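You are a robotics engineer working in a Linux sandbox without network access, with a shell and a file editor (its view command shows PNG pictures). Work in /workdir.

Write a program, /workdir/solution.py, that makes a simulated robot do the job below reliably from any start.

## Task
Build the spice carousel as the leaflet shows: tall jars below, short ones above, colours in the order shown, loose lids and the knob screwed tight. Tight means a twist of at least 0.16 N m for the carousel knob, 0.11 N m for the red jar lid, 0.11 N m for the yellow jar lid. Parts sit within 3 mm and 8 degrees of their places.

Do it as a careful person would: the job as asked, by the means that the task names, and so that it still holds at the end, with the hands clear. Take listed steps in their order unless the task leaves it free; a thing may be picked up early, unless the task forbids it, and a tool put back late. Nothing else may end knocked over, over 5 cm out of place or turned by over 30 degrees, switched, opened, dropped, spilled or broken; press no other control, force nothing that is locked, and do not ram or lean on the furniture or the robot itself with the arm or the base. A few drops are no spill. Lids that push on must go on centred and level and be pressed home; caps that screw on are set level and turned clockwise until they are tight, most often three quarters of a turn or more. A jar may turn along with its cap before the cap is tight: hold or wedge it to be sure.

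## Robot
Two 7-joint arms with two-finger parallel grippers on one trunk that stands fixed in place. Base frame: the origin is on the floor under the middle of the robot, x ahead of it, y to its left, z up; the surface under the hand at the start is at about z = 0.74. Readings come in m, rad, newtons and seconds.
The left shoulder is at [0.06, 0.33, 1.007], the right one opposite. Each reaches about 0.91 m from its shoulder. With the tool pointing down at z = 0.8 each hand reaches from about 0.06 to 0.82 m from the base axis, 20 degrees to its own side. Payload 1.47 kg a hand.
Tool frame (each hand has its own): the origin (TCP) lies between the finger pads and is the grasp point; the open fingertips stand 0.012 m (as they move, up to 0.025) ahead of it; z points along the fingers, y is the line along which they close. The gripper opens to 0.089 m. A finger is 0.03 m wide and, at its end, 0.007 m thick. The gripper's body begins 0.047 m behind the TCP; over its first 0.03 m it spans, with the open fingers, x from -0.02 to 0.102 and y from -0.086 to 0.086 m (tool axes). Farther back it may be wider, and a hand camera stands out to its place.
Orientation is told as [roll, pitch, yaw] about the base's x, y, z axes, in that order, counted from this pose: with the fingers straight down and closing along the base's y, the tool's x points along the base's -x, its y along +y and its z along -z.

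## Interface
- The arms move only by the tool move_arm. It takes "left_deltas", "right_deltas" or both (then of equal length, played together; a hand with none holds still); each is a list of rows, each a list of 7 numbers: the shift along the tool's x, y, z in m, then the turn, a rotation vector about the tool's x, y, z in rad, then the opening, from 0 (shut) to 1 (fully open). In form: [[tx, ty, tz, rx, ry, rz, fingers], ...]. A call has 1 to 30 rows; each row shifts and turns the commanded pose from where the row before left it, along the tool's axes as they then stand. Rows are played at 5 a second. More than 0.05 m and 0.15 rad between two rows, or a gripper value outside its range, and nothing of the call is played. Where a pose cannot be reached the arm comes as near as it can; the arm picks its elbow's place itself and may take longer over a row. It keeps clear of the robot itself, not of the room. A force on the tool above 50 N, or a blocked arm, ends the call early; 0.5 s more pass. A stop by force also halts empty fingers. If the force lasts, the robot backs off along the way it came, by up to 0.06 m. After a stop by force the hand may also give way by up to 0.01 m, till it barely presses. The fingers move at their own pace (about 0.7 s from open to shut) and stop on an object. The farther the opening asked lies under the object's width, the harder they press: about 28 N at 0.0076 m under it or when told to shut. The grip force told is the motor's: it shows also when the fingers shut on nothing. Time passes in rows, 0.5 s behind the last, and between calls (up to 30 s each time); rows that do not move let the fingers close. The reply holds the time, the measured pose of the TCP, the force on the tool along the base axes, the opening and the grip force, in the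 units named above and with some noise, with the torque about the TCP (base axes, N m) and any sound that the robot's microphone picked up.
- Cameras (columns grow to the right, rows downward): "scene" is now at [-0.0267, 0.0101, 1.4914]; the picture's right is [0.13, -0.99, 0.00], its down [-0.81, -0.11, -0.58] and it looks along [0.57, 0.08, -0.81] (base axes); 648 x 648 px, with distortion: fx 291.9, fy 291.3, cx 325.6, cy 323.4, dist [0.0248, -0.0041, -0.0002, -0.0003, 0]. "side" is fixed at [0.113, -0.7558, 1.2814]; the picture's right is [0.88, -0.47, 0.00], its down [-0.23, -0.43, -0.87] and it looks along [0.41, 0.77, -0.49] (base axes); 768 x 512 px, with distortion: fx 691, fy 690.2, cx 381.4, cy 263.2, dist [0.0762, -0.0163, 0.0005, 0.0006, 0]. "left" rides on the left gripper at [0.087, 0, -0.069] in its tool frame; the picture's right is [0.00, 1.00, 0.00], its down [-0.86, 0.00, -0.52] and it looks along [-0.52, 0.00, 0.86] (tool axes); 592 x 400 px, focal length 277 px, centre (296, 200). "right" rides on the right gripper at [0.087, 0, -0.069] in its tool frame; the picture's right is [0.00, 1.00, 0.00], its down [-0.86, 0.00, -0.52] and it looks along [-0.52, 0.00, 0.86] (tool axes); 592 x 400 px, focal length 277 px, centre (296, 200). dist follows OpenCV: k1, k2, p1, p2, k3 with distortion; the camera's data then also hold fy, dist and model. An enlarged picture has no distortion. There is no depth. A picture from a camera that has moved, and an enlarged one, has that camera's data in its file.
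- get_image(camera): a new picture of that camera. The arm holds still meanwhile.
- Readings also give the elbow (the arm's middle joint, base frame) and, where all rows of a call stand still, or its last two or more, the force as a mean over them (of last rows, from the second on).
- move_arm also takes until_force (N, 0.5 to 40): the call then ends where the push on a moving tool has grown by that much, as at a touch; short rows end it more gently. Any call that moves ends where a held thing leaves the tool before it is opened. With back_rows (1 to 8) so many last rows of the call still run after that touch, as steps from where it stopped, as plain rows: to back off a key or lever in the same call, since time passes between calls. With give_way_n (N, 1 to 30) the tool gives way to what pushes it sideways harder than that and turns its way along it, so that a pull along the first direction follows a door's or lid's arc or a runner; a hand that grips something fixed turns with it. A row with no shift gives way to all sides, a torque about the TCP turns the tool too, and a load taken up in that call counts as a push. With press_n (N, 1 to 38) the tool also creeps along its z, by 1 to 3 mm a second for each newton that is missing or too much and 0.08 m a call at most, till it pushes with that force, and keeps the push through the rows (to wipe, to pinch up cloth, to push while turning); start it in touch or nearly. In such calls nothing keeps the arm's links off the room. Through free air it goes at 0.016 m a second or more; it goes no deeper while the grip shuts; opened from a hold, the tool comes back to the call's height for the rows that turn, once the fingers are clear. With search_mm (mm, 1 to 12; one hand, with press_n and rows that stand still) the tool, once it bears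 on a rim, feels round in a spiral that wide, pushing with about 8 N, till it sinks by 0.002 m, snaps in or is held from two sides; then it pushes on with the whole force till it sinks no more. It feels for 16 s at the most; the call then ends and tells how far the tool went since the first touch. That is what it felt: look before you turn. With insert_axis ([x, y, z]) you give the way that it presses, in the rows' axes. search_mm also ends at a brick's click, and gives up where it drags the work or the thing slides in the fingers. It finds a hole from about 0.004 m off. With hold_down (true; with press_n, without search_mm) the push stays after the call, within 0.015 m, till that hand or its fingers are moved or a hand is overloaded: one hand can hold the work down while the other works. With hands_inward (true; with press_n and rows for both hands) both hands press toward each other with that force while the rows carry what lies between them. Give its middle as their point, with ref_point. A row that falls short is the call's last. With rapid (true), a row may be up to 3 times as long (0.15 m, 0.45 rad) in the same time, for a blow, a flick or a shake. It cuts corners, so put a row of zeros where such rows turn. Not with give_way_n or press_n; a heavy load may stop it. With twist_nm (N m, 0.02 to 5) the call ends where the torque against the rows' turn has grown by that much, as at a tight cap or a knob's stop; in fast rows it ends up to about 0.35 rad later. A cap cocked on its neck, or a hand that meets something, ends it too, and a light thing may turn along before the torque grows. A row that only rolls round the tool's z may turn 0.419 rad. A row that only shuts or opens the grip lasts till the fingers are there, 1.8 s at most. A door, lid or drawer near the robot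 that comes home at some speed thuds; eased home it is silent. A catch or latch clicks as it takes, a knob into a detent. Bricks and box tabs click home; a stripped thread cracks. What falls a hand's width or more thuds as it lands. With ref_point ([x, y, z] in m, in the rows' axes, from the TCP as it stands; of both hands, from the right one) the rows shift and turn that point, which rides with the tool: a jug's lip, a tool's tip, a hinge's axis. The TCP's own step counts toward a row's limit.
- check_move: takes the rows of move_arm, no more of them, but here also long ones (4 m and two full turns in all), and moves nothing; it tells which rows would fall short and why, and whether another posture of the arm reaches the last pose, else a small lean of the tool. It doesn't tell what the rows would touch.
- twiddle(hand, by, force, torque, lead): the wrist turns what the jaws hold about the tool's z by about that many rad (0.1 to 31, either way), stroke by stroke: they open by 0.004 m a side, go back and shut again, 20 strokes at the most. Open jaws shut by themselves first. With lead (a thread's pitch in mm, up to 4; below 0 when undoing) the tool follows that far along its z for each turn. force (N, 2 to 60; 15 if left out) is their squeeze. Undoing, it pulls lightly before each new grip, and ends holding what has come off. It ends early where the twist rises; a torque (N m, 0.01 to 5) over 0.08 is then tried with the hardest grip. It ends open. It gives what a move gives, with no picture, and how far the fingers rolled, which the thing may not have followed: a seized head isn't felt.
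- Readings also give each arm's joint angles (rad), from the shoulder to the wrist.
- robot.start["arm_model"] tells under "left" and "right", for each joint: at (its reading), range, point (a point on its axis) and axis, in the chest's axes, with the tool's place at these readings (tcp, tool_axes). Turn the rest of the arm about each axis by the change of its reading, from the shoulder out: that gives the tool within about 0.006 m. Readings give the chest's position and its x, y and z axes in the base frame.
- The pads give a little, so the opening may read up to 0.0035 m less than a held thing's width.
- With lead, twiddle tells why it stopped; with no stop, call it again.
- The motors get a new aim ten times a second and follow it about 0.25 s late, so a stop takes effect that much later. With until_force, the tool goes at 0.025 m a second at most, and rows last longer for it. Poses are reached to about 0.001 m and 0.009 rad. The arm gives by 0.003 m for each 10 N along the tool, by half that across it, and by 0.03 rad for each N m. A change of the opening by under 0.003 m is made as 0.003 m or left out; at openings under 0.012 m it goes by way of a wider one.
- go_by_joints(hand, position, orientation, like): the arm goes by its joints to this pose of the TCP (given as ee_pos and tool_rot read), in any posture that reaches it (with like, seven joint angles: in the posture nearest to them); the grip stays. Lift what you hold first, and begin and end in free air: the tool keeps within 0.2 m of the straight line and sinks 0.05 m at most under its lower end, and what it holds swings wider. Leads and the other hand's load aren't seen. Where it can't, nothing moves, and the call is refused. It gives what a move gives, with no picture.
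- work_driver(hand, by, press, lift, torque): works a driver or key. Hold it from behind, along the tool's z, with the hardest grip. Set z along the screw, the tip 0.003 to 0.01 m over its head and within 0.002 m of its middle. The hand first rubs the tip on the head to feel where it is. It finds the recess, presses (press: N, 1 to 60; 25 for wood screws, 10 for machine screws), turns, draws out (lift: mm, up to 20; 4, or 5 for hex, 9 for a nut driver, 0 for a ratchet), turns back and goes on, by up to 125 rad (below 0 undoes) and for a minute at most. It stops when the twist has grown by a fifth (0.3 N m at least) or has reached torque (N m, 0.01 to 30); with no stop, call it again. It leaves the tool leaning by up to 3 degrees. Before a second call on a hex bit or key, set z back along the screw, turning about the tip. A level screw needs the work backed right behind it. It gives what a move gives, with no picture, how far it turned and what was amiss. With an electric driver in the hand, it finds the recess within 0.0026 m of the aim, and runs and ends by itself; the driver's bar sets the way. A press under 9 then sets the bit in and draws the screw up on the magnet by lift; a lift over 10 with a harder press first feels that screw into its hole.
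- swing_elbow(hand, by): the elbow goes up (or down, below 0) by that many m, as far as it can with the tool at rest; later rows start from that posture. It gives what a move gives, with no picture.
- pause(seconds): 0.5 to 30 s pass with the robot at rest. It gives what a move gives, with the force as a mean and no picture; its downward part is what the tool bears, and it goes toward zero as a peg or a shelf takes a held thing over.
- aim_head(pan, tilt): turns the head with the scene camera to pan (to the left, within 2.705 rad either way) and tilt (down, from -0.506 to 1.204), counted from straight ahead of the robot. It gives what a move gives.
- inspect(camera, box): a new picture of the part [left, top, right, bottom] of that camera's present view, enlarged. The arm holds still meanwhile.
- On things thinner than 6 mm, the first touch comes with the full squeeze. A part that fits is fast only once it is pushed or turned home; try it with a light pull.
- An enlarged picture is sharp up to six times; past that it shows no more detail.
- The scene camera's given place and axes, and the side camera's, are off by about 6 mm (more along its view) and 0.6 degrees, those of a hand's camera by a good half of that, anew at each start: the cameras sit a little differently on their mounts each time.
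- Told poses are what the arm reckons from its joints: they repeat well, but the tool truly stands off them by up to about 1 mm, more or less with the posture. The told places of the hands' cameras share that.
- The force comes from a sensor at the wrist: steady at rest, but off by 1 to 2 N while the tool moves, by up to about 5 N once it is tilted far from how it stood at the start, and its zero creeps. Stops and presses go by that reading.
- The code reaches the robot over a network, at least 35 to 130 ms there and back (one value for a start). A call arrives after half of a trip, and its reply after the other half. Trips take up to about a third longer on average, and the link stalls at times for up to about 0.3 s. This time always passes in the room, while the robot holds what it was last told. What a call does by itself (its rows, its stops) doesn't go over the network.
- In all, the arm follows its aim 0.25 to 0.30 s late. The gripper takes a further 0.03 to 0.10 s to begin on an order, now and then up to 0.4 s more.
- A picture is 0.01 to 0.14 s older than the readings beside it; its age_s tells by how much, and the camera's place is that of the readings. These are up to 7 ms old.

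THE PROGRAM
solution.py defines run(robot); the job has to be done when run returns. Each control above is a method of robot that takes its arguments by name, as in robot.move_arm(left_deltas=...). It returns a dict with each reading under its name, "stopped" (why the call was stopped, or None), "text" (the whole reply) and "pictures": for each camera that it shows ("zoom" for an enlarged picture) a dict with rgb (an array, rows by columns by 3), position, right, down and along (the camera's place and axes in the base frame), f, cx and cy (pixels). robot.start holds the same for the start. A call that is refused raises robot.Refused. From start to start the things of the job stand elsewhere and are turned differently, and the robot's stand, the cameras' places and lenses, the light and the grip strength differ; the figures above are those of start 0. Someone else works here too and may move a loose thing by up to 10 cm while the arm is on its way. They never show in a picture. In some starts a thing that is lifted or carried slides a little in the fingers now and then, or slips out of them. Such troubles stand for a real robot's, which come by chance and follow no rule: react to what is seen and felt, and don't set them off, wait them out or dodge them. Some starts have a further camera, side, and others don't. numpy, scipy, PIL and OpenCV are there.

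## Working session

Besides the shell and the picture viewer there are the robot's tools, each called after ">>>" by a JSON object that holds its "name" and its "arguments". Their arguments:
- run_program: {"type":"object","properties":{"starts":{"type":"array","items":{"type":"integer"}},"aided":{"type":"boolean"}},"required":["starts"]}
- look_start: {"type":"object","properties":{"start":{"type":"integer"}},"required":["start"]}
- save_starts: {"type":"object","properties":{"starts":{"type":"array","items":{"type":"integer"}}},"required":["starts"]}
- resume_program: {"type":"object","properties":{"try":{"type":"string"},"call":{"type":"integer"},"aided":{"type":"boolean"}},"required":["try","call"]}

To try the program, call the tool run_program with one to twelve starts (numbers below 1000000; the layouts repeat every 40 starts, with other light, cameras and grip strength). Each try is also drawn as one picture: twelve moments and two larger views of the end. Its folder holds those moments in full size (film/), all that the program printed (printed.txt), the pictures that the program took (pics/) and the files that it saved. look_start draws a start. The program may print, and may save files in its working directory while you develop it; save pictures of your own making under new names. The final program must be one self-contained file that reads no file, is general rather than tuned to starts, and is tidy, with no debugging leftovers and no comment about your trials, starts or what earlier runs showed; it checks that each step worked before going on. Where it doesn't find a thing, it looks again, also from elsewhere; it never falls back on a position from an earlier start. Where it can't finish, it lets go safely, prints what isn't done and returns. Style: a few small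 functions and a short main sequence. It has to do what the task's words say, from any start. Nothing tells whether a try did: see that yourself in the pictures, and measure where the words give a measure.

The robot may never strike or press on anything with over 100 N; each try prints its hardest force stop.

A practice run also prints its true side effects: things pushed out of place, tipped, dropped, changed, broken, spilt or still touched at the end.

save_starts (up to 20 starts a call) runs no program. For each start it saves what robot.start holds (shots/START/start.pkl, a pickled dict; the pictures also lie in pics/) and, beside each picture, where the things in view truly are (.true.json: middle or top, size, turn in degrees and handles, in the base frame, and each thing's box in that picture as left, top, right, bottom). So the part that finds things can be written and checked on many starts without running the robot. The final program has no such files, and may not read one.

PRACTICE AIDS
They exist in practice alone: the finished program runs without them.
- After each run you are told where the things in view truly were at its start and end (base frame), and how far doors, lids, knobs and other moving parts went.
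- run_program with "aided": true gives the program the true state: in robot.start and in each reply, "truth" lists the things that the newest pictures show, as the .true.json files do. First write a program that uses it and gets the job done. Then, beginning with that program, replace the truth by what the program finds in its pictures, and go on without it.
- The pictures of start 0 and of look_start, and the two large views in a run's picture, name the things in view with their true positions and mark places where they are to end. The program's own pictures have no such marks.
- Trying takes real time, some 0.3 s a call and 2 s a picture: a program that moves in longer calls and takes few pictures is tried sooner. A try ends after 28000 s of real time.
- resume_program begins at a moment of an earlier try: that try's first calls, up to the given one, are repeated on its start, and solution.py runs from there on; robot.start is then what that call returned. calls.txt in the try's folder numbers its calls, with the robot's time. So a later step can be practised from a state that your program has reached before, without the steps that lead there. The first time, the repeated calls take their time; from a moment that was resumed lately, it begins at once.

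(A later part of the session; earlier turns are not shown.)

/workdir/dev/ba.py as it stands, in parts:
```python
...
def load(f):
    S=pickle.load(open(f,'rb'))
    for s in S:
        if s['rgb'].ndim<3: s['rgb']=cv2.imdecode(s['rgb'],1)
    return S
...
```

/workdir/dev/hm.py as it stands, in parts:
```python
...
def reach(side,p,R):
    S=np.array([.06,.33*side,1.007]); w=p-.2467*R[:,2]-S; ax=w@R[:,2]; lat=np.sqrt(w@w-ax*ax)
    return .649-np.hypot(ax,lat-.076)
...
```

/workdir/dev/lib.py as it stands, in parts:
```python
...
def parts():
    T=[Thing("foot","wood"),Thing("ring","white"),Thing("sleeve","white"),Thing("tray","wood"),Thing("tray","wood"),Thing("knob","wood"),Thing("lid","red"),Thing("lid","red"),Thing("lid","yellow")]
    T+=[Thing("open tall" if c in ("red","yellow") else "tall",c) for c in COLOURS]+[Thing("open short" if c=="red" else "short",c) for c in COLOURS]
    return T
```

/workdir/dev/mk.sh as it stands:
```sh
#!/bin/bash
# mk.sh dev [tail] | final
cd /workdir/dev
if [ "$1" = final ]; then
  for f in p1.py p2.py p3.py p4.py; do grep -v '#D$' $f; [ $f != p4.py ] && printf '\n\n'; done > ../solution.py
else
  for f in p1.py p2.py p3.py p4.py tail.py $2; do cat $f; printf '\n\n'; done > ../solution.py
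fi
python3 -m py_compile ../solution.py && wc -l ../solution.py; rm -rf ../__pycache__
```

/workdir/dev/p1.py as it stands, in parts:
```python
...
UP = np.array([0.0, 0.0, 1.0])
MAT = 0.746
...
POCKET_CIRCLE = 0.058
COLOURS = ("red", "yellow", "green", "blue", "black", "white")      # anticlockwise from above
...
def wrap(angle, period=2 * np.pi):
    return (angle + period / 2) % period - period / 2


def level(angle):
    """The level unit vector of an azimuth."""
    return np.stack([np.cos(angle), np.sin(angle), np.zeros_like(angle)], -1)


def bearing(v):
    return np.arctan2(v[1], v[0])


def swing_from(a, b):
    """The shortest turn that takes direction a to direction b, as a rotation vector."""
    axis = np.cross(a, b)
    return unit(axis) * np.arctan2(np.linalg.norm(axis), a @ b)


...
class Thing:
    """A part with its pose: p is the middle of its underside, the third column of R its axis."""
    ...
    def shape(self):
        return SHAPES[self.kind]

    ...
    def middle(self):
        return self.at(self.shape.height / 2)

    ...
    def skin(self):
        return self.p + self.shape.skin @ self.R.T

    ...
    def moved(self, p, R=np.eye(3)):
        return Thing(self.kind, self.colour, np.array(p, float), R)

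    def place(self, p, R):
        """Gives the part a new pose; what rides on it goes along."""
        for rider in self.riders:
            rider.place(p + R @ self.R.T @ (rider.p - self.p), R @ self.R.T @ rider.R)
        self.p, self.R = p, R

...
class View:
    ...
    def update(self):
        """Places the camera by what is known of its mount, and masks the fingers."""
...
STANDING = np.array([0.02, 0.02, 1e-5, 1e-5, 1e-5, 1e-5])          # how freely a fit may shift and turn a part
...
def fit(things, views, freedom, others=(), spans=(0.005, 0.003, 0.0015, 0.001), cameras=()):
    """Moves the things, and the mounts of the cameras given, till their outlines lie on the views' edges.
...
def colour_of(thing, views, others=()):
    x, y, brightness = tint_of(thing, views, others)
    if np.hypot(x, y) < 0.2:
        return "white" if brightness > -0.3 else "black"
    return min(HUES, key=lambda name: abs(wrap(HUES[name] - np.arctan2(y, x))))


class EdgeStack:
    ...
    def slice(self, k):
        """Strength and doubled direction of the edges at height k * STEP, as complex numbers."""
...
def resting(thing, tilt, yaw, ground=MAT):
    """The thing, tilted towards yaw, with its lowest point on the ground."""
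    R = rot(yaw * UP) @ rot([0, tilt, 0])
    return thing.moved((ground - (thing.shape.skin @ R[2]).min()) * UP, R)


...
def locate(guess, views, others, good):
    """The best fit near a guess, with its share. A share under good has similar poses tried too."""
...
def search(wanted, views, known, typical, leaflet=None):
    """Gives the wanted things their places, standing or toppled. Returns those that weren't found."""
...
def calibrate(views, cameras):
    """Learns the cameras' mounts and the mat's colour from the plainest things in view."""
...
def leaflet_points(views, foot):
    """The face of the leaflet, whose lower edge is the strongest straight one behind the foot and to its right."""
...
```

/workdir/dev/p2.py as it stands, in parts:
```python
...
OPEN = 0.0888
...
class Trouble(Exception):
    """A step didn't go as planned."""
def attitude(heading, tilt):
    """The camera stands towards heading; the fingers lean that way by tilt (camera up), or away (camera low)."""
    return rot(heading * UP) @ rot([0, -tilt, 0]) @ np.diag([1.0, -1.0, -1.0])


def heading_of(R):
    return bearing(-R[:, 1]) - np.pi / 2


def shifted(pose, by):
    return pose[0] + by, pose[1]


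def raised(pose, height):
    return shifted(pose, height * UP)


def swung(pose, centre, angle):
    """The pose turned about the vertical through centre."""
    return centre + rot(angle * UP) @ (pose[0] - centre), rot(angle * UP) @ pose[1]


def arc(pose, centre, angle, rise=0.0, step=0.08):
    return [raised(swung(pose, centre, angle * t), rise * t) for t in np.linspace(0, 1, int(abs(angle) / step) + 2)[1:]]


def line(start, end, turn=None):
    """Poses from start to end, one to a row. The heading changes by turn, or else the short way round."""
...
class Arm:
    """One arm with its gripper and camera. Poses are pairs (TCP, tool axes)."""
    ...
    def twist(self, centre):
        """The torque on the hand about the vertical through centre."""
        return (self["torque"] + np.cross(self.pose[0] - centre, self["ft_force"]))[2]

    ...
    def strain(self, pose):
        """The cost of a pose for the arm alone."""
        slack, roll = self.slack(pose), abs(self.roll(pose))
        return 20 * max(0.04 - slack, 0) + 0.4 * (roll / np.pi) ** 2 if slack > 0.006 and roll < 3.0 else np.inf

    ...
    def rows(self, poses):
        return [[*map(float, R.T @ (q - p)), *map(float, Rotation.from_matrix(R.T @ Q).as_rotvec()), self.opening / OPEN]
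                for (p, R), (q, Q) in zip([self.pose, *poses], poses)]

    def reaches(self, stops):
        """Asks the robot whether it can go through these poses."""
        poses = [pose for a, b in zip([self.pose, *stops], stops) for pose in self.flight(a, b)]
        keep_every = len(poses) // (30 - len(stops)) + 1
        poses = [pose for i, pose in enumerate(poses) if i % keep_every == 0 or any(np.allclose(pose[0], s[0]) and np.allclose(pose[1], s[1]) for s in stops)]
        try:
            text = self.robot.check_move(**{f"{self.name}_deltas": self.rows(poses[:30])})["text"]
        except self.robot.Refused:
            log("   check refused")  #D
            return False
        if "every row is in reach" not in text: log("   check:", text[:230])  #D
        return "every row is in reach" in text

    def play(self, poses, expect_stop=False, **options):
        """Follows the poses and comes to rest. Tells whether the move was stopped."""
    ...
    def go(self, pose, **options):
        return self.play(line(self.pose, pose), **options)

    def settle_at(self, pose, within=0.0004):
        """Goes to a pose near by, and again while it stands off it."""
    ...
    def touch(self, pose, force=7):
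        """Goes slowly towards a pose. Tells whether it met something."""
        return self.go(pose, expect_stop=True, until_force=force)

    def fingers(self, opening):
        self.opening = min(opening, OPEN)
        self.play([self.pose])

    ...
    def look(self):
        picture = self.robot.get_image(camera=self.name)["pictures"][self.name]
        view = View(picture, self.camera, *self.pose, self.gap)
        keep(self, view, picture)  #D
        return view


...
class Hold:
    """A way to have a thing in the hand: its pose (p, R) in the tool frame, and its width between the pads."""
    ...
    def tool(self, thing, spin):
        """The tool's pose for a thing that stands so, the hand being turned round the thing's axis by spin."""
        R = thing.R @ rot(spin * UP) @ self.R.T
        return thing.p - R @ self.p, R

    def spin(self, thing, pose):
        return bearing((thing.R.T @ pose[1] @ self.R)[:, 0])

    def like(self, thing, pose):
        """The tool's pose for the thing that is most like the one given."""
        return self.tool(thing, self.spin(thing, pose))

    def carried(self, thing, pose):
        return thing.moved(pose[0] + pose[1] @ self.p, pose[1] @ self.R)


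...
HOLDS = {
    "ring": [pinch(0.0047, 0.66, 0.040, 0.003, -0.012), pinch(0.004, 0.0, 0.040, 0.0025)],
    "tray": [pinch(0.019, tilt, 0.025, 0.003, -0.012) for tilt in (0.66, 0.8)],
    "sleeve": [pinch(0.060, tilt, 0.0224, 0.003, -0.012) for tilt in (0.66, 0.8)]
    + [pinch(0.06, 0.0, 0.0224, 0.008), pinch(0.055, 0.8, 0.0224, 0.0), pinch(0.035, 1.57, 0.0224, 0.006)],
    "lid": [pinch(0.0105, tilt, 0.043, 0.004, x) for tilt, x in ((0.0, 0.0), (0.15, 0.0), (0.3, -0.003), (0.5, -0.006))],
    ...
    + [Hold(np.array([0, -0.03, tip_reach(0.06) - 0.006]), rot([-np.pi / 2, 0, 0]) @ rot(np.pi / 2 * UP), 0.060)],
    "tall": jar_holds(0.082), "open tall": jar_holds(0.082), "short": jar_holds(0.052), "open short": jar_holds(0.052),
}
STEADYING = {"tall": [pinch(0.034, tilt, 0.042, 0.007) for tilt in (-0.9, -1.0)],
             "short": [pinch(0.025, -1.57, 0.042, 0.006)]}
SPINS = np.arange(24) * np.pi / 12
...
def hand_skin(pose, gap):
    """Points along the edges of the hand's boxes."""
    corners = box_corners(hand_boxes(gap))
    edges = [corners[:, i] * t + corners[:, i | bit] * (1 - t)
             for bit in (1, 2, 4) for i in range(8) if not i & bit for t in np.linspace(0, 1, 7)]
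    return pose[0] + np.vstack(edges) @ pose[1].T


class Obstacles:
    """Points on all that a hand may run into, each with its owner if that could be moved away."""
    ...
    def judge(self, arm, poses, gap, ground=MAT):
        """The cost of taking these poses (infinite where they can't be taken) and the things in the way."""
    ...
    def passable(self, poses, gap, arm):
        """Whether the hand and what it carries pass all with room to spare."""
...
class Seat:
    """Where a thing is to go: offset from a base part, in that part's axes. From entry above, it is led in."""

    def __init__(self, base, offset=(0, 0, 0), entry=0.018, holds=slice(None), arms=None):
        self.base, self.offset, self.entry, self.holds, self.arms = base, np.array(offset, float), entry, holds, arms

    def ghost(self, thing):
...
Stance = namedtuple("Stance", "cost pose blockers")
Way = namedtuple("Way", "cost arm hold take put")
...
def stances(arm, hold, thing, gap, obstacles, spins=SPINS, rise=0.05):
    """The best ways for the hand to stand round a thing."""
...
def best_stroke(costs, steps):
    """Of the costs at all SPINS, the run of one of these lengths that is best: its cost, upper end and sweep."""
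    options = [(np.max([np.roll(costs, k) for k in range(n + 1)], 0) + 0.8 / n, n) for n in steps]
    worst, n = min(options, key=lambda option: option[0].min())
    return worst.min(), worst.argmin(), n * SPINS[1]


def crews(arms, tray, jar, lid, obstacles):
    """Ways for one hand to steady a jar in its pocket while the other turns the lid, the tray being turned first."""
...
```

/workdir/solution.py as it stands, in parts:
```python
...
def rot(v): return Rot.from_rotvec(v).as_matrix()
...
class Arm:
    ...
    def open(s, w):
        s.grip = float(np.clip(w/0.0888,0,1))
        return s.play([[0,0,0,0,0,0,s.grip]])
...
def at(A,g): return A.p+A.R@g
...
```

```bash
cd /workdir/dev; python3 - <<'E'
s=open('p2.py').read()
s=s.replace('''    def __init__(self, base, offset=(0, 0, 0), entry=0.018, holds=slice(None), arms=None):
        self.base, self.offset, self.entry, self.holds, self.arms = base, np.array(offset, float), entry, holds, arms
''','''    def __init__(self, base, offset=(0, 0, 0), entry=0.018, holds=None, crew=None):
        self.base, self.offset, self.entry, self.holds, self.crew = base, np.array(offset, float), entry, holds, crew
''')
s=s.replace('''        poses = [pose for a, b in zip([self.pose, *stops], stops) for pose in self.flight(a, b)]
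        keep_every = len(poses) // (30 - len(stops)) + 1
        poses = [pose for i, pose in enumerate(poses) if i % keep_every == 0 or any(np.allclose(pose[0], s[0]) and np.allclose(pose[1], s[1]) for s in stops)]
        try:
            text = self.robot.check_move(**{f"{self.name}_deltas": self.rows(poses[:30])})["text"]
''','''        legs = [self.flight(a, b) for a, b in zip([self.pose, *stops], stops)]
        skip = sum(map(len, legs)) // (30 - len(legs)) + 1
        poses = [pose for leg in legs for pose in leg[::-skip][::-1]]
        try:
            text = self.robot.check_move(**{f"{self.name}_deltas": self.rows(poses)})["text"]
''')
open('p2.py','w').write(s)
E
cat > p3.py <<'E'
# ---------------------------------------------------------------- the bench

SURVEY = ((0.50, 0.30, -2.2, 0.2), (0.56, 0.36, -1.3, 0.55), (0.60, 0.17, -0.2, 0.55),
          (0.44, 0.17, 0.0, 0.55), (0.45, 0.42, 0.1, 0.55), (0.60, 0.38, 1.0, 0.55))   # x, y, heading, tilt
BUILT_IN = np.array([0.004, 0.004, 0.001, 0.02, 0.02, 1e-5])
IN_HAND = np.array([0.003, 0.003, 0.003, 0.05, 0.05, 1e-5])


class Bench:
    """What stands where on the table, and the two arms that work there."""

    def __init__(self, robot, foot, parts):
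        readings = dict(robot.start)
        self.arms = [Arm(robot, readings, name) for name in ("left", "right")]
        self.foot, self.loose, self.built = foot, list(parts), [foot]
        self.typical = self.leaflet = self.clutter = self.area = None

    @property
    def things(self):
        return self.built + self.loose

    def obstacles(self, fixed=(), without=(), points=()):
        fixed = [t for t in (*self.built, *fixed) if t not in without]
        return Obstacles(np.vstack([self.leaflet, self.clutter, *points] + [t.skin for t in fixed]),
                         [t for t in self.loose if t not in (*fixed, *without)])

    def partner(self, arm):
        return self.arms[arm is self.arms[0]]

    def travel(self, arm, end, within=0.002):
        """Goes to a pose over all that stands between, no higher than need be."""
        other, start = self.partner(arm), arm.pose
        obstacles = self.obstacles(without=[arm.load], points=[hand_skin(other.pose, other.gap)])
        for top in np.arange(min(start[0][2], end[0][2]), 1.12, 0.015):
            a, b = (raised(pose, max(top - pose[0][2], 0)) for pose in (start, end))
            flight = arm.flight(a, b)
            if obstacles.passable([a, *flight], max(arm.opening, arm.gap), arm):
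                break
        arm.play(line(start, a) * int(top > start[0][2]) + flight + line(b, end) * int(top > end[0][2]))
        arm.settle_at(end, within)

    def clear_above(self, arm, pose):
        """The lowest pose over this one at which the hand is clear of everything."""
        obstacles = self.obstacles(without=[arm.load])
        while not obstacles.passable([pose], arm.gap if arm.load else OPEN, arm) and pose[0][2] < 1.1:
            pose = raised(pose, 0.01)
        return pose

    def park(self, arm):
        if np.linalg.norm(arm.pose[0] - arm.rest[0]) > 0.02:
            self.travel(arm, arm.rest, 0.01)


# ---------------------------------------------------------------- looking

def sweep(bench, shift):
    """Takes pictures of the whole table with both hands."""
    views = []
    for (x, y, heading, tilt), arm in product(SURVEY, bench.arms):
        arm.opening = OPEN
        pose = np.array([x + shift, 0.04 + y * arm.side + shift, 1.05]), attitude(heading * arm.side, tilt)
        arm.play(arm.flight(arm.pose, pose))
        views.append(arm.look())
    return views


def survey(bench):
    """Calibrates the hand cameras and finds all parts."""
    views, cameras = [arm.look() for arm in bench.arms], [arm.camera for arm in bench.arms]
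    large = [t for t in bench.things if t.kind in ("foot", "tray")]
    for shift in (0.0, 0.04, -0.04):
        views += sweep(bench, shift)
        bench.typical = calibrate(views, cameras)
        if not (missing := search(large, views, [], bench.typical)):
            bench.leaflet = leaflet_points(views, bench.foot)
            if not (missing := search([t for t in bench.loose if t not in large], views, large, bench.typical, bench.leaflet)):
                break
    else:
        raise Trouble("can't find the " + ", the ".join(map(str, missing)))
    standing = [t for t in bench.things if t.tilt < 0.01]
    fit(standing, views, STANDING, bench.things, (0.002, 0.001), cameras)
    bench.area = cv2.convexHull(np.float32([t.p[:2] for t in standing]))
    edge = max(bench.foot.p[1] + 0.49, *(t.skin[:, 1].max() + 0.004 for t in bench.loose))
    bench.clutter = np.mgrid[0.3:0.9:0.012, 0:0.25:0.012, 0:1].reshape(3, -1).T + [0, edge, MAT + 0.04]


def resurvey(bench):
    """Looks for all loose things afresh."""
    views, missing = [], bench.loose
    for shift in (0.0, 0.04, -0.04):
        views += sweep(bench, shift)
        check_carousel(bench, views)
        missing = [t for t in missing if not confirm(bench, t, views)]
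        if missing:
            missing = search(missing, views, [t for t in bench.things if t not in missing], bench.typical, bench.leaflet)
        if not missing:
            return
    raise Trouble("can't find the " + ", the ".join(map(str, missing)))


def confirm(bench, thing, views):
    """Refits a loose thing where it is thought to be. Tells whether it is there."""
    others = [t for t in bench.things if t is not thing]
    share, found = locate(thing, views, others, 0.8 * bench.typical)
    log("   confirm", thing, round(share / bench.typical, 2), (found.middle - thing.middle) * 1000, round(found.tilt, 3), colour_of(found, views, others))  #D
    if share < 0.6 * bench.typical or colour_of(found, views, others) != thing.colour:
        return False
    thing.place(found.p, found.R)
    return True


def refit(bench, part, views, hidden_by=()):
    """Measures where a part of the carousel is."""
    before = part.p  #D
    share = fit([part], views, STANDING if part is bench.foot else BUILT_IN, [*bench.things, *hidden_by])[0]
    log("   refit", part, round(share / bench.typical, 2), (part.p - before) * 1000, part.p, part.R[:2, 2], round(bearing(part.R[:, 0]), 3))  #D
    if share < 0.45 * bench.typical:
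        raise Trouble(f"the {part} isn't where it should be")


def check_carousel(bench, views, base=None, hidden_by=()):
    """Measures the top tray with its jars, or the foot before there is one, and then the jar that is the base."""
    top = ([bench.foot] + [t for t in bench.built if t.kind == "tray"])[-1]
    refit(bench, top, views, hidden_by)
    rod = top.at(0.02)
    for part in bench.built:
        if not part.is_jar:
            part.place(part.p + (rod - part.at(0.02)) * [1, 1, 0], part.R)
    if base is not None and base.is_jar:
        refit(bench, base, views, hidden_by)


def check_load(bench, arm, view):
    """Measures how the thing lies in the hand, and returns it so."""
    if arm.gap < arm.hold.width - 0.005:
        raise Trouble(f"the {arm.load} has slipped out of the hand")
    expected, held = (arm.hold.carried(arm.load, arm.pose) for _ in range(2))
    share = fit([held], [view], IN_HAND)[0]
    log("   in hand", round(share / bench.typical, 2), (held.p - expected.p) @ arm.pose[1] * 1000, swing_from(expected.R[:, 2], held.R[:, 2]) @ arm.pose[1], arm.gap)  #D
    return expected


# ---------------------------------------------------------------- choosing how

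def ways(bench, thing, seat):
    """Ways to take a thing and set it on a seat, best first."""
    ghost, crew, found = seat.ghost(thing), seat.crew, []
    here, there = bench.obstacles(fixed=[thing]), bench.obstacles(without=[thing])
    holds, arms = ([crew.hold], [crew.turner]) if crew else (HOLDS[thing.kind][:seat.holds], bench.arms)
    for (rank, hold), arm in product(enumerate(holds), arms):
        if takes := stances(arm, hold, thing, hold.width + 0.013, here):
            puts = [Stance(0, crew.start, [])] if crew else stances(arm, hold, ghost, hold.width + 0.006, there, rise=seat.entry)
            found += [Way(take.cost + put.cost + 0.04 * rank, arm, hold, take, put) for take, put in product(takes, puts)]
    return sorted(found, key=lambda way: way.cost)


def workable(bench, options, seat):
    """The first of these ways that the robot says it can follow."""
    for way in options[:25]:
        bench.park(bench.partner(way.arm))
        take, put = way.take.pose, way.put.pose
        if way.arm.reaches([raised(take, 0.06), take, raised(take, 0.06), raised(put, seat.entry), put]):
            return way


def free_spots(bench, thing, keep_clear):
    """Places on the mat for a thing to wait, the roomiest and handiest first."""
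    others = np.vstack([t.skin[::3] for t in bench.things if t is not thing] + [bench.leaflet[::19], *keep_clear])
    others, radius, scored, spots = others[others[:, 2] < MAT + 0.1, :2], thing.shape.r.max(), [], []
    for spot in np.mgrid[0.36:0.86:0.02, -0.4:0.5:0.02].reshape(2, -1).T:
        free = np.linalg.norm(others - spot, axis=1).min() - radius
        on_mat = cv2.pointPolygonTest(bench.area, tuple(spot), True) > radius - 0.01
        if free > 0.015 and on_mat and np.linalg.norm(spot - bench.foot.p[:2]) > 0.125 + radius:
            scored.append((min(free, 0.05) - 0.08 * np.linalg.norm(spot - [0.5, 0.3 * thing.p[1]]), spot))
    for _, spot in sorted(scored, key=lambda s: -s[0]):
        if all(np.linalg.norm(spot - s) > 0.05 for s in spots) and np.linalg.norm(spot - thing.p[:2]) > 0.03:
            spots.append(spot)
    return spots[:12]


def leads_on(bench, thing, ghost, seat):
    """Whether a thing that waited as ghost could go on from there to its seat, or at least be stood up."""
    bench.loose[bench.loose.index(thing)] = ghost
    upright = Seat(ghost.moved(np.r_[ghost.middle[:2], MAT]))
    options = ways(bench, ghost, seat) or ghost.tilt > 0.5 and ways(bench, ghost, upright)
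    bench.loose[bench.loose.index(ghost)] = thing
    return bool(options)


def set_aside(bench, thing, seat=None, keep_clear=(), depth=0):
    """Moves a thing, or what hems it in, to a free spot, from which it can go on to seat if that is given."""
    poses = [resting(thing, 0, 0)]
    if thing.tilt > 0.5:
        poses += [resting(thing, 1.47 if thing.kind == "knob" else 1.57, yaw) for yaw in (np.pi, 2.4, -2.4)]
    for crowded, pose, spot in product((False, True), poses, free_spots(bench, thing, keep_clear)):
        stop = Seat(pose.moved(pose.p + np.r_[spot - pose.middle[:2], 0], pose.R))
        if any(stop.base.holds(t.skin, 0.01).any() for t in bench.things if t is not thing):
            continue
        options = [w for w in ways(bench, thing, stop) if not w.put.blockers and (crowded and depth < 2 or not w.take.blockers)]
        if options and (seat is None or leads_on(bench, thing, stop.base, seat)) and (way := workable(bench, options, stop)):
            log("set aside", thing, thing.middle, "->", stop.base.middle, round(stop.base.tilt, 1), *way.take.blockers)  #D
            if way.take.blockers:
                return set_aside(bench, way.take.blockers[0], None, [hand_skin(way.take.pose, OPEN), *keep_clear], depth + 1)
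            return carry(bench, thing, stop, way)
    raise Trouble(f"no way to move the {thing}")


def prepare(bench, thing, seat):
    """Makes a way from the thing to its seat, setting it or other things aside where need be."""
    for _ in range(8):
        way = workable(bench, ways(bench, thing, seat), seat)
        if way is None:
            set_aside(bench, thing, seat)
        elif blockers := way.take.blockers + way.put.blockers:
            set_aside(bench, blockers[0], None, [hand_skin(s.pose, OPEN) for s in (way.take, way.put)])
        else:
            return way
    raise Trouble(f"no way to bring the {thing}")


# ---------------------------------------------------------------- handling

def close_on(arm, thing, pose, width, margin):
    """Comes straight down round a thing, with margin to spare between the fingers, and grips it."""
    arm.opening = width + margin
    arm.settle_at(raised(pose, 0.03), 0.0006)
    if arm.touch(pose) and arm.pose[0][2] > pose[0][2] + 0.003:
        raise Trouble(f"the hand met something on its way down to the {thing}")
    arm.settle_at(pose)
    arm.grip(width)


def take(bench, thing, way):
    """Takes the thing up after a close look. Returns False, with the hand empty, if it has to be planned anew."""
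    arm, hold, views = way.arm, way.hold, []
    log("take", thing, thing.middle, arm.name, "hold", HOLDS[thing.kind].index(hold), "head", round(heading_of(way.take.pose[1]), 2), round(heading_of(way.put.pose[1]), 2), "cost", round(way.take.cost, 2), round(way.put.cost, 2))  #D
    arm.opening = OPEN
    for turn in (-0.5, 0.5) * int(thing.tilt > 0.01):
        R = attitude(bearing(thing.p - arm.shoulder) + turn, 0.55)
        bench.travel(arm, bench.clear_above(arm, (thing.middle + 0.11 * UP - 0.06 * level(heading_of(R)), R)), 0.01)
        views.append(arm.look())
    bench.travel(arm, bench.clear_above(arm, raised(way.take.pose, 0.05)))
    if not confirm(bench, thing, views + [arm.look()]):
        raise Trouble(f"the {thing} isn't where it was")
    spins = hold.spin(thing, way.take.pose) + np.array([0, -0.13, 0.13])
    found = [s for s in stances(arm, hold, thing, hold.width + 0.011, bench.obstacles(fixed=[thing]), spins) if not s.blockers]
    if not found:
        return False
    close_on(arm, thing, found[0].pose, hold.width, 0.012)
    p, R = arm.origin = arm.pose
    arm.load, arm.hold = thing, Hold((thing.p - p) @ R * [1, 0, 1] + hold.p * [0, 1, 0], R.T @ thing.R, hold.width)
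    arm.go(raised(arm.pose, 0.03))
    return True


def lower(bench, arm, seat, planned):
    """Leads the held thing down on to its seat after a close look, and leaves the fingers shut."""
    thing = arm.load
    for _ in range(4):
        above = raised(arm.hold.like(seat.ghost(thing), planned), seat.entry)
        aside = (thing.shape.r.max() + 0.025) * level(bearing(above[0] - arm.shoulder) + arm.side * 2.0)
        bench.travel(arm, bench.clear_above(arm, shifted(above, aside * (seat.base in bench.built))))
        view = arm.look()
        held = check_load(bench, arm, view)
        thing.place(held.p, held.R)
        if seat.base in bench.built:
            check_carousel(bench, [view], seat.base)
        pose = arm.hold.like(seat.ghost(thing), planned)
        bench.travel(arm, raised(pose, seat.entry), 0.0004)
        met = arm.touch(raised(pose, -0.0015))
        log("   lowered", met, (arm.pose[0] - pose[0]) * 1000, arm["ft_force"])  #D
        if arm.pose[0][2] < pose[0][2] + 0.003:
            return
        arm.go(raised(pose, seat.entry + 0.01))
    raise Trouble(f"the {thing} doesn't go on to its seat")


def release(bench, arm):
    """Opens the fingers a little and lifts the hand clear."""
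    if arm.load:
        left = arm.hold.carried(arm.load, arm.pose)
        arm.load.place(left.p, left.R)
    arm.load = None
    arm.fingers(max(arm.opening, arm.gap + 0.007))
    arm.go(bench.clear_above(arm, raised(arm.pose, 0.05)))
    arm.fingers(OPEN)


def carry(bench, thing, seat, way):
    """Takes the thing to a free spot."""
    if take(bench, thing, way):
        lower(bench, way.arm, seat, way.put.pose)
        release(bench, way.arm)
        if not confirm(bench, thing, [way.arm.look()]):
            raise Trouble(f"the {thing} didn't stay where it was put")


def bring(bench, thing, seat):
    """Takes the thing and sets it on its seat. Returns the arm, which still holds it."""
    for _ in range(4):
        way = prepare(bench, thing, seat)
        if take(bench, thing, way):
            lower(bench, way.arm, seat, way.put.pose)
            return way.arm
    raise Trouble(f"can't get hold of the {thing}")
E
cat > p4.py <<'E'
# ---------------------------------------------------------------- the job

ROD_TOP = 0.171
HEIGHTS = {"ring": 0.018, "lower tray": 0.026, "sleeve": 0.056, "upper tray": 0.126, "knob": 0.156}   # over the foot's underside
TIGHT = 0.26


def join(bench, arm, thing, place):
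    """Lets go of a part that has reached its place in the carousel, and checks that it sits there."""
    release(bench, arm)
    thing.place(place, thing.R)
    refit(bench, thing, [arm.look()])
    if np.linalg.norm(thing.p - place) > 0.003 or thing.tilt > 0.1:
        raise Trouble(f"the {thing} doesn't sit in its place")
    bench.loose.remove(thing)
    bench.built.append(thing)


def thread_on(bench, part, height):
    """Puts a part on the rod. The ring slides down the last bit, since the rod leaves the hand no room there."""
    fall = 0.017 * (part.kind == "ring")
    seat = Seat(bench.foot, (height + fall) * UP, ROD_TOP + 0.005 - height - fall, holds=1 if part.kind == "ring" else 2)
    join(bench, bring(bench, part, seat), part, bench.foot.at(height))


def pocket(tray, jar):
    return Seat(tray, POCKET_CIRCLE * level(COLOURS.index(jar.colour) * np.pi / 3) + 0.005 * UP)


def way_round(bench, tray, angle):
    """The best way to swing a jar, and with it the tray, by this angle."""
    near, around, options = bench.obstacles(), bench.obstacles(without=[tray, *tray.riders]), []
    for jar, arm in product(tray.riders, bench.arms):
        for hold in HOLDS[jar.kind][:4]:
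            for start in stances(arm, hold, jar, hold.width + 0.009, near):
                poses = [swung(start.pose, tray.p, angle * t) for t in (0.5, 1)]
                cost = start.cost + around.judge(arm, poses, hold.width)[0] + arm.strain(raised(poses[1], 0.05))
                options.append((cost + 0.2 * (arm.pose[0][0] < 0.4), jar, arm, hold, start.pose, poses))
    for cost, jar, arm, hold, pose, poses in sorted(options, key=lambda option: option[0])[:10]:
        bench.park(bench.partner(arm))
        if cost < np.inf and arm.reaches([raised(pose, 0.05), pose, *poses, raised(poses[1], 0.05)]):
            return jar, arm, hold, pose


def turn_tray(bench, tray, angle, within):
    """Turns a tray on the rod by swinging one of its jars round."""
    goal = bearing(tray.R[:, 0]) + angle
    for _ in range(9):
        rest = wrap(goal - bearing(tray.R[:, 0]))
        if abs(rest) < within:
            return
        steps = [rest / np.ceil(abs(rest) / most) for most in (1.35, 0.6)]
        step, way = next(((s, way) for s in steps if (way := way_round(bench, tray, s))), (0, None))
        if way is None:
            break
        jar, arm, hold, pose = way
        log("turn", round(step, 3), "by", jar, arm.name, HOLDS[jar.kind].index(hold))  #D
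        arm.opening = OPEN
        bench.travel(arm, bench.clear_above(arm, raised(pose, 0.05)))
        check_carousel(bench, [arm.look()], jar)
        close_on(arm, jar, hold.like(jar, pose), hold.width, 0.008)
        arm.play(arc(arm.pose, tray.p, step + 0.015 * np.sign(step)))
        tray.place(tray.p, rot(step * UP) @ tray.R)
        release(bench, arm)
        check_carousel(bench, [arm.look()])
    raise Trouble("the tray doesn't turn as it should")


def fill(bench, tray, jars):
    """Stands the jars in the tray's pockets, the handiest first, and turns the tray where a pocket is out of reach."""
    def cost(jar):
        return min([way.cost for way in ways(bench, jar, pocket(tray, jar))], default=np.inf)

    def turn_to_front(jar):
        return wrap(bearing([0.06, 0.2 * np.sign(jar.p[1]), 0] - tray.p) - bearing(pocket(tray, jar).ghost(jar).p - tray.p))

    while waiting := [jar for jar in jars if jar not in tray.riders]:
        if not tray.riders:
            first = min(waiting, key=lambda jar: jar.tilt)
            tray.place(tray.p, tray.R @ rot(round(turn_to_front(first) / (np.pi / 3)) * np.pi / 3 * UP))
        costs = {jar: cost(jar) for jar in waiting}
        jar = min(waiting, key=costs.get)
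        log("costs", *(f"{j.colour} {c:.2f}" for j, c in costs.items()))  #D
        if costs[jar] > 1.5 and tray.riders:
            jar = min(waiting, key=lambda jar: abs(turn_to_front(jar)))
            turn_tray(bench, tray, turn_to_front(jar), 0.4)
        arm = bring(bench, jar, pocket(tray, jar))
        join(bench, arm, jar, pocket(tray, jar).ghost(jar).p)
        jar.R = tray.R
        tray.riders.append(jar)


def screw(arm, thing, start, sweep, width, pitch, turns):
    """Turns a lid or knob clockwise, stroke by stroke, till it is tight. Returns how far it went."""
    turned, centre = 0.0, thing.at(thing.shape.height)
    while turned < 2 * np.pi * turns:
        arm.fingers(width + 0.005)
        pose = raised(start, -min(turned / (2 * np.pi) * pitch, 0.003 if pitch > 0.002 else 0.0075))
        arm.play(arc(arm.pose, centre, wrap(heading_of(pose[1]) - heading_of(arm.pose[1])), step=0.14))
        arm.settle_at(pose)
        slack = arm.twist(centre)
        arm.grip(width)
        stopped = arm.play(arc(arm.pose, centre, -sweep, -sweep / (2 * np.pi) * pitch), expect_stop=True, twist_nm=0.14)
        log("   stroke", round(turned, 2), stopped, round(arm.twist(centre) - slack, 3), arm["ft_force"], arm.gap, round(arm.pose[0][2], 4))  #D
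        for _ in range(10 * int(stopped or arm.twist(centre) - slack > 0.1)):
            arm.play(arc(arm.pose, centre, -0.025))
            log("     step", round(arm.twist(centre) - slack, 3), round(heading_of(arm.pose[1]), 3))  #D
            if arm.twist(centre) - slack > TIGHT:
                arm.fingers(width + 0.005)
                return turned + wrap(heading_of(pose[1]) - heading_of(arm.pose[1]))
        turned += wrap(heading_of(pose[1]) - heading_of(arm.pose[1]))
    raise Trouble(f"the {thing} doesn't come tight")


def gather_crew(bench, tray, jar, lid):
    """Chooses how the two hands will work on a lid, clears their room and turns the jar to them."""
    for _ in range(5):
        top = lid.moved(jar.at(jar.shape.height - (0.012 if lid in bench.loose else 0.014)), jar.R)
        for crew in crews(bench.arms, tray, jar, top, bench.obstacles(without=[lid, tray, *tray.riders]))[:12]:
            for arm in bench.arms:
                bench.park(arm)
            if (crew.turner.reaches([raised(crew.start, 0.05), crew.start, swung(crew.start, top.p, -crew.sweep)])
                    and crew.holder.reaches([backed_off(crew.steady, 0.11), crew.steady])):
                break
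        else:
            break
        log("crew", round(crew.cost, 2), crew.turner.name, "turn", round(crew.turn, 2), "hold", HOLDS["lid"].index(crew.hold), "sweep", round(crew.sweep, 2), *crew.blockers)  #D
        if not crew.blockers:
            turn_tray(bench, tray, crew.turn, 0.06)
            return crew
        set_aside(bench, crew.blockers[0], None, [hand_skin(backed_off(crew.steady, d), OPEN) for d in (0, 0.05, 0.1)])
    raise Trouble(f"no way for two hands to work on the {jar}")


def backed_off(pose, distance):
    return shifted(pose, -distance * pose[1][:, 2])


def steady(bench, arm, jar, planned):
    """Takes hold of a jar from the side, as it stands in its pocket."""
    grip = Hold((jar.p - planned[0]) @ planned[1], planned[1].T @ jar.R, 0.042)
    grip = min(STEADYING[jar.kind], key=lambda g: np.linalg.norm(g.R[:, 2] - grip.R[:, 2]))
    arm.opening = 0.07
    bench.travel(arm, backed_off(grip.like(jar, planned), 0.11))
    arm.settle_at(backed_off(grip.like(jar, planned), 0.05), 0.001)
    seen = jar.moved(jar.p, jar.R)
    share = fit([seen], [arm.look()], BUILT_IN, [t for t in bench.things if t is not jar])[0]
    log("   steady sees", round(share / bench.typical, 2), (seen.p - jar.p) * 1000, seen.R[:2, 2])  #D
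    pose = grip.like(seen, planned)
    arm.opening = 0.053
    arm.settle_at(backed_off(pose, 0.03))
    if arm.touch(pose):
        raise Trouble(f"the hand met something on its way to the {jar}")
    arm.settle_at(pose)
    arm.grip(0.042)
    log("   steadied", arm.gap, arm["ft_force"], arm.pose[0])  #D


def cap(bench, tray, jar, lid):
    """Sets the lid on its jar and screws it tight, while the other hand holds the jar."""
    crew = gather_crew(bench, tray, jar, lid)
    turner, holder = crew.turner, crew.holder
    if lid in bench.loose:
        bring(bench, lid, Seat(jar, (jar.shape.height - 0.009) * UP, 0.016, crew=crew))
        start, top = turner.pose, turner.hold.carried(lid, turner.pose)
        turner.play(arc(start, top.p, -crew.sweep, -0.0005))
        turner.load, jar.kind = None, jar.kind.split()[-1]
        bench.loose.remove(lid)
        turner.fingers(0.048)
    steady(bench, holder, jar, crew.steady)
    turned = screw(turner, top, start, crew.sweep, 0.043, 0.003, 2.5)
    log("tight after", round(turned, 2))  #D
    holder.fingers(0.053)
    holder.go(backed_off(holder.pose, 0.11))
    bench.park(holder)
    release(bench, turner)
    check_carousel(bench, [turner.look()], jar)


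def align(bench, lower, upper):
    """Turns the upper tray till each colour stands over its own."""
    turn_tray(bench, upper, wrap(bearing(lower.R[:, 0]) - bearing(upper.R[:, 0])), 0.03)


def screw_knob(bench, knob):
    """Sets the knob on the rod and screws it tight."""
    if knob in bench.loose:
        arm = bring(bench, knob, Seat(bench.foot, (HEIGHTS["knob"] + 0.0075) * UP, 0.016, holds=3))
        arm.play(arc(arm.pose, bench.foot.p, -0.3))
        release(bench, arm)
        bench.loose.remove(knob)
        bench.built.append(knob)
    obstacles, options = bench.obstacles(without=[knob]), []
    for arm, hold in product(bench.arms, HOLDS["knob"][:3]):
        poses = [hold.tool(knob, spin) for spin in SPINS]
        cost, k, sweep = best_stroke(np.array([obstacles.judge(arm, [pose], 0.04)[0] for pose in poses]) / 4, (3, 6, 9))
        options.append((cost, arm, hold, poses[k], sweep))
    for cost, arm, hold, start, sweep in sorted(options, key=lambda option: option[0]):
        bench.park(bench.partner(arm))
        if cost < np.inf and arm.reaches([raised(start, 0.05), *(swung(start, knob.p, -sweep * t) for t in (0, 0.5, 1))]):
            break
    else:
        raise Trouble("no way to turn the knob")
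    log("knob", arm.name, HOLDS["knob"].index(hold), sweep)  #D
    bench.travel(arm, bench.clear_above(arm, raised(start, 0.04)))
    refit(bench, knob, [arm.look()])
    start = hold.like(knob, start)
    close_on(arm, knob, start, hold.width, 0.01)
    turned = screw(arm, knob, start, sweep, hold.width, 0.00125, 9)
    log("tight after", round(turned, 2))  #D
    release(bench, arm)


def recover(bench):
    """Puts back what a hand still holds, clears both hands and looks over the table again."""
    for arm in bench.arms:
        if arm.load and arm.gap > arm.hold.width - 0.005:
            arm.go(bench.clear_above(arm, arm.pose))
            bench.travel(arm, raised(arm.origin, 0.03))
            arm.touch(arm.origin)
        release(bench, arm)
        bench.park(arm)
    resurvey(bench)


def attempt(bench, step, *parts):
    """Does a step, and starts it afresh if something goes wrong. Tells whether it is done."""
    for tries in range(1):
        try:
            if tries:
                recover(bench)
            step(bench, *parts)
            return True
        except Trouble as trouble:
            print(f"Trouble: {trouble}")
    return False


def run(robot):
    foot, knob, *trays = (Thing(kind, "wood") for kind in ("foot", "knob", "tray", "tray"))
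    ring, sleeve = Thing("ring", "white"), Thing("sleeve", "white")
    lids = [Thing("lid", colour) for colour in ("yellow", "red", "red")]
    tall = [Thing("open tall" if colour in ("red", "yellow") else "tall", colour) for colour in COLOURS]
    short = [Thing("open short" if colour == "red" else "short", colour) for colour in COLOURS]
    bench = Bench(robot, foot, [ring, sleeve, knob, *trays, *lids, *tall, *short])
    if not resumed(bench, trays):  #D
     if not attempt(bench, survey):
        return print("Not done: the carousel isn't begun.")
    lower_tray, upper_tray = trays if RESUME else sorted(trays, key=lambda tray: -tray.p[1])
    steps = [("glide ring", thread_on, ring, HEIGHTS["ring"]),
             ("lower tray", thread_on, lower_tray, HEIGHTS["lower tray"]),
             ("tall jars", fill, lower_tray, tall),
             ("yellow lid", cap, lower_tray, tall[1], lids[0]),
             ("tall red jar's lid", cap, lower_tray, tall[0], lids[1]),
             ("sleeve", thread_on, sleeve, HEIGHTS["sleeve"]),
             ("upper tray", thread_on, upper_tray, HEIGHTS["upper tray"]),
             ("short jars", fill, upper_tray, short),
             ("short red jar's lid", cap, upper_tray, short[0], lids[2]),
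             ("colours over each other", align, lower_tray, upper_tray),
             ("knob", screw_knob, knob)]
    for i, (name, *step) in enumerate(steps):
        if not checkpoint(bench, i, name, lower_tray, upper_tray): continue  #D
        if not attempt(bench, *step):
            print("Not done:", ", ".join(name for name, *_ in steps[i:]))
            return  #D
            break
    for arm in bench.arms:
        bench.park(arm)
E
cat > tail.py <<'E'
import pickle, time, base64, zlib
np.set_printoptions(suppress=True, linewidth=200, precision=4)
RESUME = None
STOP_AT = 99
DEV = dict(calls=0, pics=[], t0=time.time(), all=None)
def log(*a):
    print(*[np.round(x, 1) if isinstance(x, np.ndarray) and x.size == 3 and abs(x).max() > 1.6 else x for x in a], flush=True)
def note(arm, reply):
    extra = [l[:200] for l in reply['text'].split('\n') if not l.startswith(('clock', 'left_', 'right_', 'chest', 'head pan', 'left joints', 'right joints', 'stopped'))]
    extra = [l for l in extra if l.strip() and 'until_force' not in l and 'twist' not in l]
    if extra: print('   !', DEV['calls'], arm.name, extra)
def keep(arm, view, picture):
    DEV['pics'].append((DEV['calls'], arm.name, view.tool_p, view.tool_R, view.gap, {k: picture[k] for k in ('f', 'cx', 'cy')}, arm.camera.mount.copy(), arm.camera.mat.copy()))
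    print('   pic', len(DEV['pics']) - 1, 'call', DEV['calls'])
    pickle.dump(DEV['pics'], open('pics.pkl', 'wb'))
class Counted:
    def __init__(self, robot): self.r = robot; self.start = robot.start; self.Refused = robot.Refused
    def __getattr__(self, name):
        def call(**kw):
            DEV['calls'] += 1
            return getattr(self.r, name)(**kw)
        return call
def dump(bench, step, trays):
    A = DEV['all']
    return dict(step=step, calls=DEV['calls'], trays=[A.index(t) for t in trays], things=[(t.kind, t.colour, t.p.tolist(), t.R.tolist(), [A.index(r) for r in t.riders]) for t in A],
                loose=[A.index(t) for t in bench.loose], built=[A.index(t) for t in bench.built], typical=float(bench.typical),
                leaflet=bench.leaflet.tolist(), edge=float(bench.clutter[0, 1]), area=bench.area.tolist(), readings={k: v for k, v in bench.arms[0].readings.items() if k.startswith(('left_', 'right_'))},
                arms=[(a.camera.mount.tolist(), a.camera.mat.tolist(), a.opening) for a in bench.arms])
def restore(bench, S):
    A = DEV['all']
    for t, (kind, colour, p, R, riders) in zip(A, S['things']):
        t.kind, t.p, t.R, t.riders = kind, np.array(p), np.array(R), [A[i] for i in riders]
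    bench.loose, bench.built, bench.typical = [A[i] for i in S['loose']], [A[i] for i in S['built']], S['typical']
    bench.leaflet, bench.area = np.array(S['leaflet']), np.float32(S['area'])
    bench.clutter = np.mgrid[0.3:0.9:0.012, 0:0.25:0.012, 0:1].reshape(3, -1).T + [0, S['edge'], MAT + 0.04]
    bench.arms[0].readings.update(S['readings'])
    for a, (m, c, o) in zip(bench.arms, S['arms']): a.camera.mount, a.camera.mat, a.opening = np.array(m), np.array(c), o
def resumed(bench, trays):
    DEV['all'] = bench.things
    if RESUME:
        restore(bench, RESUME); DEV['calls'] = RESUME['calls']; trays[:] = [DEV['all'][i] for i in RESUME['trays']]
    return bool(RESUME)
def checkpoint(bench, i, name, *trays):
    if RESUME and i < RESUME['step'] or i >= STOP_AT: return False
    print(f"== {i} {name} call {DEV['calls']} clock {bench.arms[0].readings.get('clock')} real {time.time() - DEV['t0']:.0f}")
    pickle.dump(dump(bench, i, trays), open(f'state{i}.pkl', 'wb'))
    return True
_run = run
def run(robot): _run(Counted(robot))
E
cat > res.sh <<'E'
#!/bin/bash
# res.sh RUNFOLDER STEP [STOP] : build a solution that resumes at this step
cd /workdir/dev
python3 - $1 $2 ${3:-99} <<'P' > resume_tail.py
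import sys,pickle,base64,zlib,glob
f=glob.glob(f'/workdir/runs/{sys.argv[1]}*/state{sys.argv[2]}.pkl')[0]; S=pickle.load(open(f,'rb'))
print(f"RESUME = pickle.loads(zlib.decompress(base64.b64decode({base64.b64encode(zlib.compress(pickle.dumps(S)))!r})))\nSTOP_AT = {sys.argv[3]}")
print(f, 'call',S['calls'],file=sys.stderr)
P
./mk.sh dev resume_tail.py
E
chmod +x res.sh; ./mk.sh dev; python3 -m pyflakes ../solution.py 2>/dev/null | head
```

```text
1429 ../solution.py
```

>>> {"name": "run_program", "arguments": {"starts": [0]}}

```text
start 0: the program ran to its end; ended at 31 s after 26 calls; force stops 0; side effects: none; picture: runs/029_start0/film.png
truly, at the start (base frame, m): carousel foot middle [0.624, 0.089, 0.831], turned -89.0 degrees; glide ring middle [0.493, 0.097, 0.75], turned -4.0 degrees; spacer sleeve middle [0.489, -0.17, 0.781], turned -43.0 degrees; carousel tray middle [0.725, 0.326, 0.761], turned 62.0 degrees; paprika jar middle [0.449, 0.333, 0.787], turned 84.0 degrees; cumin jar middle [0.566, 0.226, 0.787], turned -80.0 degrees; oregano jar middle [0.576, 0.486, 0.788], turned -152.0 degrees; salt jar middle [0.429, 0.483, 0.788], turned -24.0 degrees; pepper jar middle [0.374, 0.3, 0.788], turned -123.0 degrees; garlic jar middle [0.362, 0.399, 0.788], turned -132.0 degrees; carousel tray middle [0.637, -0.126, 0.761], turned -89.0 degrees; chili jar middle [0.579, -0.289, 0.772], turned -140.0 degrees; turmeric jar middle [0.387, -0.243, 0.773], turned -52.0 degrees; coriander jar middle [0.495, -0.033, 0.773], turned -116.0 degrees; thyme jar middle [0.488, -0.268, 0.773], turned -148.0 degrees; cloves jar middle [0.417, -0.154, 0.773], turned 133.0 degrees
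truly, at the end (base frame, m): carousel foot middle [0.624, 0.089, 0.831], turned -89.0 degrees; glide ring middle [0.493, 0.097, 0.75], turned -4.0 degrees; spacer sleeve middle [0.489, -0.17, 0.781], turned -43.0 degrees; carousel tray middle [0.725, 0.326, 0.761], turned 62.0 degrees; paprika jar middle [0.449, 0.333, 0.787], turned 84.0 degrees; cumin jar middle [0.566, 0.226, 0.787], turned -80.0 degrees; oregano jar middle [0.576, 0.486, 0.788], turned -152.0 degrees; salt jar middle [0.429, 0.483, 0.788], turned -24.0 degrees; pepper jar middle [0.374, 0.3, 0.788], turned -123.0 degrees; garlic jar middle [0.362, 0.399, 0.788], turned -132.0 degrees; carousel tray middle [0.637, -0.126, 0.761], turned -89.0 degrees; chili jar middle [0.579, -0.289, 0.772], turned -140.0 degrees; turmeric jar middle [0.387, -0.243, 0.773], turned -52.0 degrees; coriander jar middle [0.495, -0.033, 0.773], turned -116.0 degrees; thyme jar middle [0.488, -0.268, 0.773], turned -148.0 degrees; cloves jar middle [0.417, -0.154, 0.773], turned 133.0 degrees
   pic 0 call 1
   pic 1 call 2
   pic 2 call 4
   pic 3 call 6
   pic 4 call 8
   pic 5 call 10
   pic 6 call 12
   pic 7 call 14
   pic 8 call 16
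   pic 9 call 18
   pic 10 call 20
   pic 11 call 22
   pic 12 call 24
   pic 13 call 26
== 0 glide ring call 26 clock 31.1 real 37
Trouble: no way to move the white ring
Not done: glide ring, lower tray, tall jars, yellow lid, tall red jar's lid, sleeve, upper tray, short jars, short red jar's lid, colours over each other, knob
```

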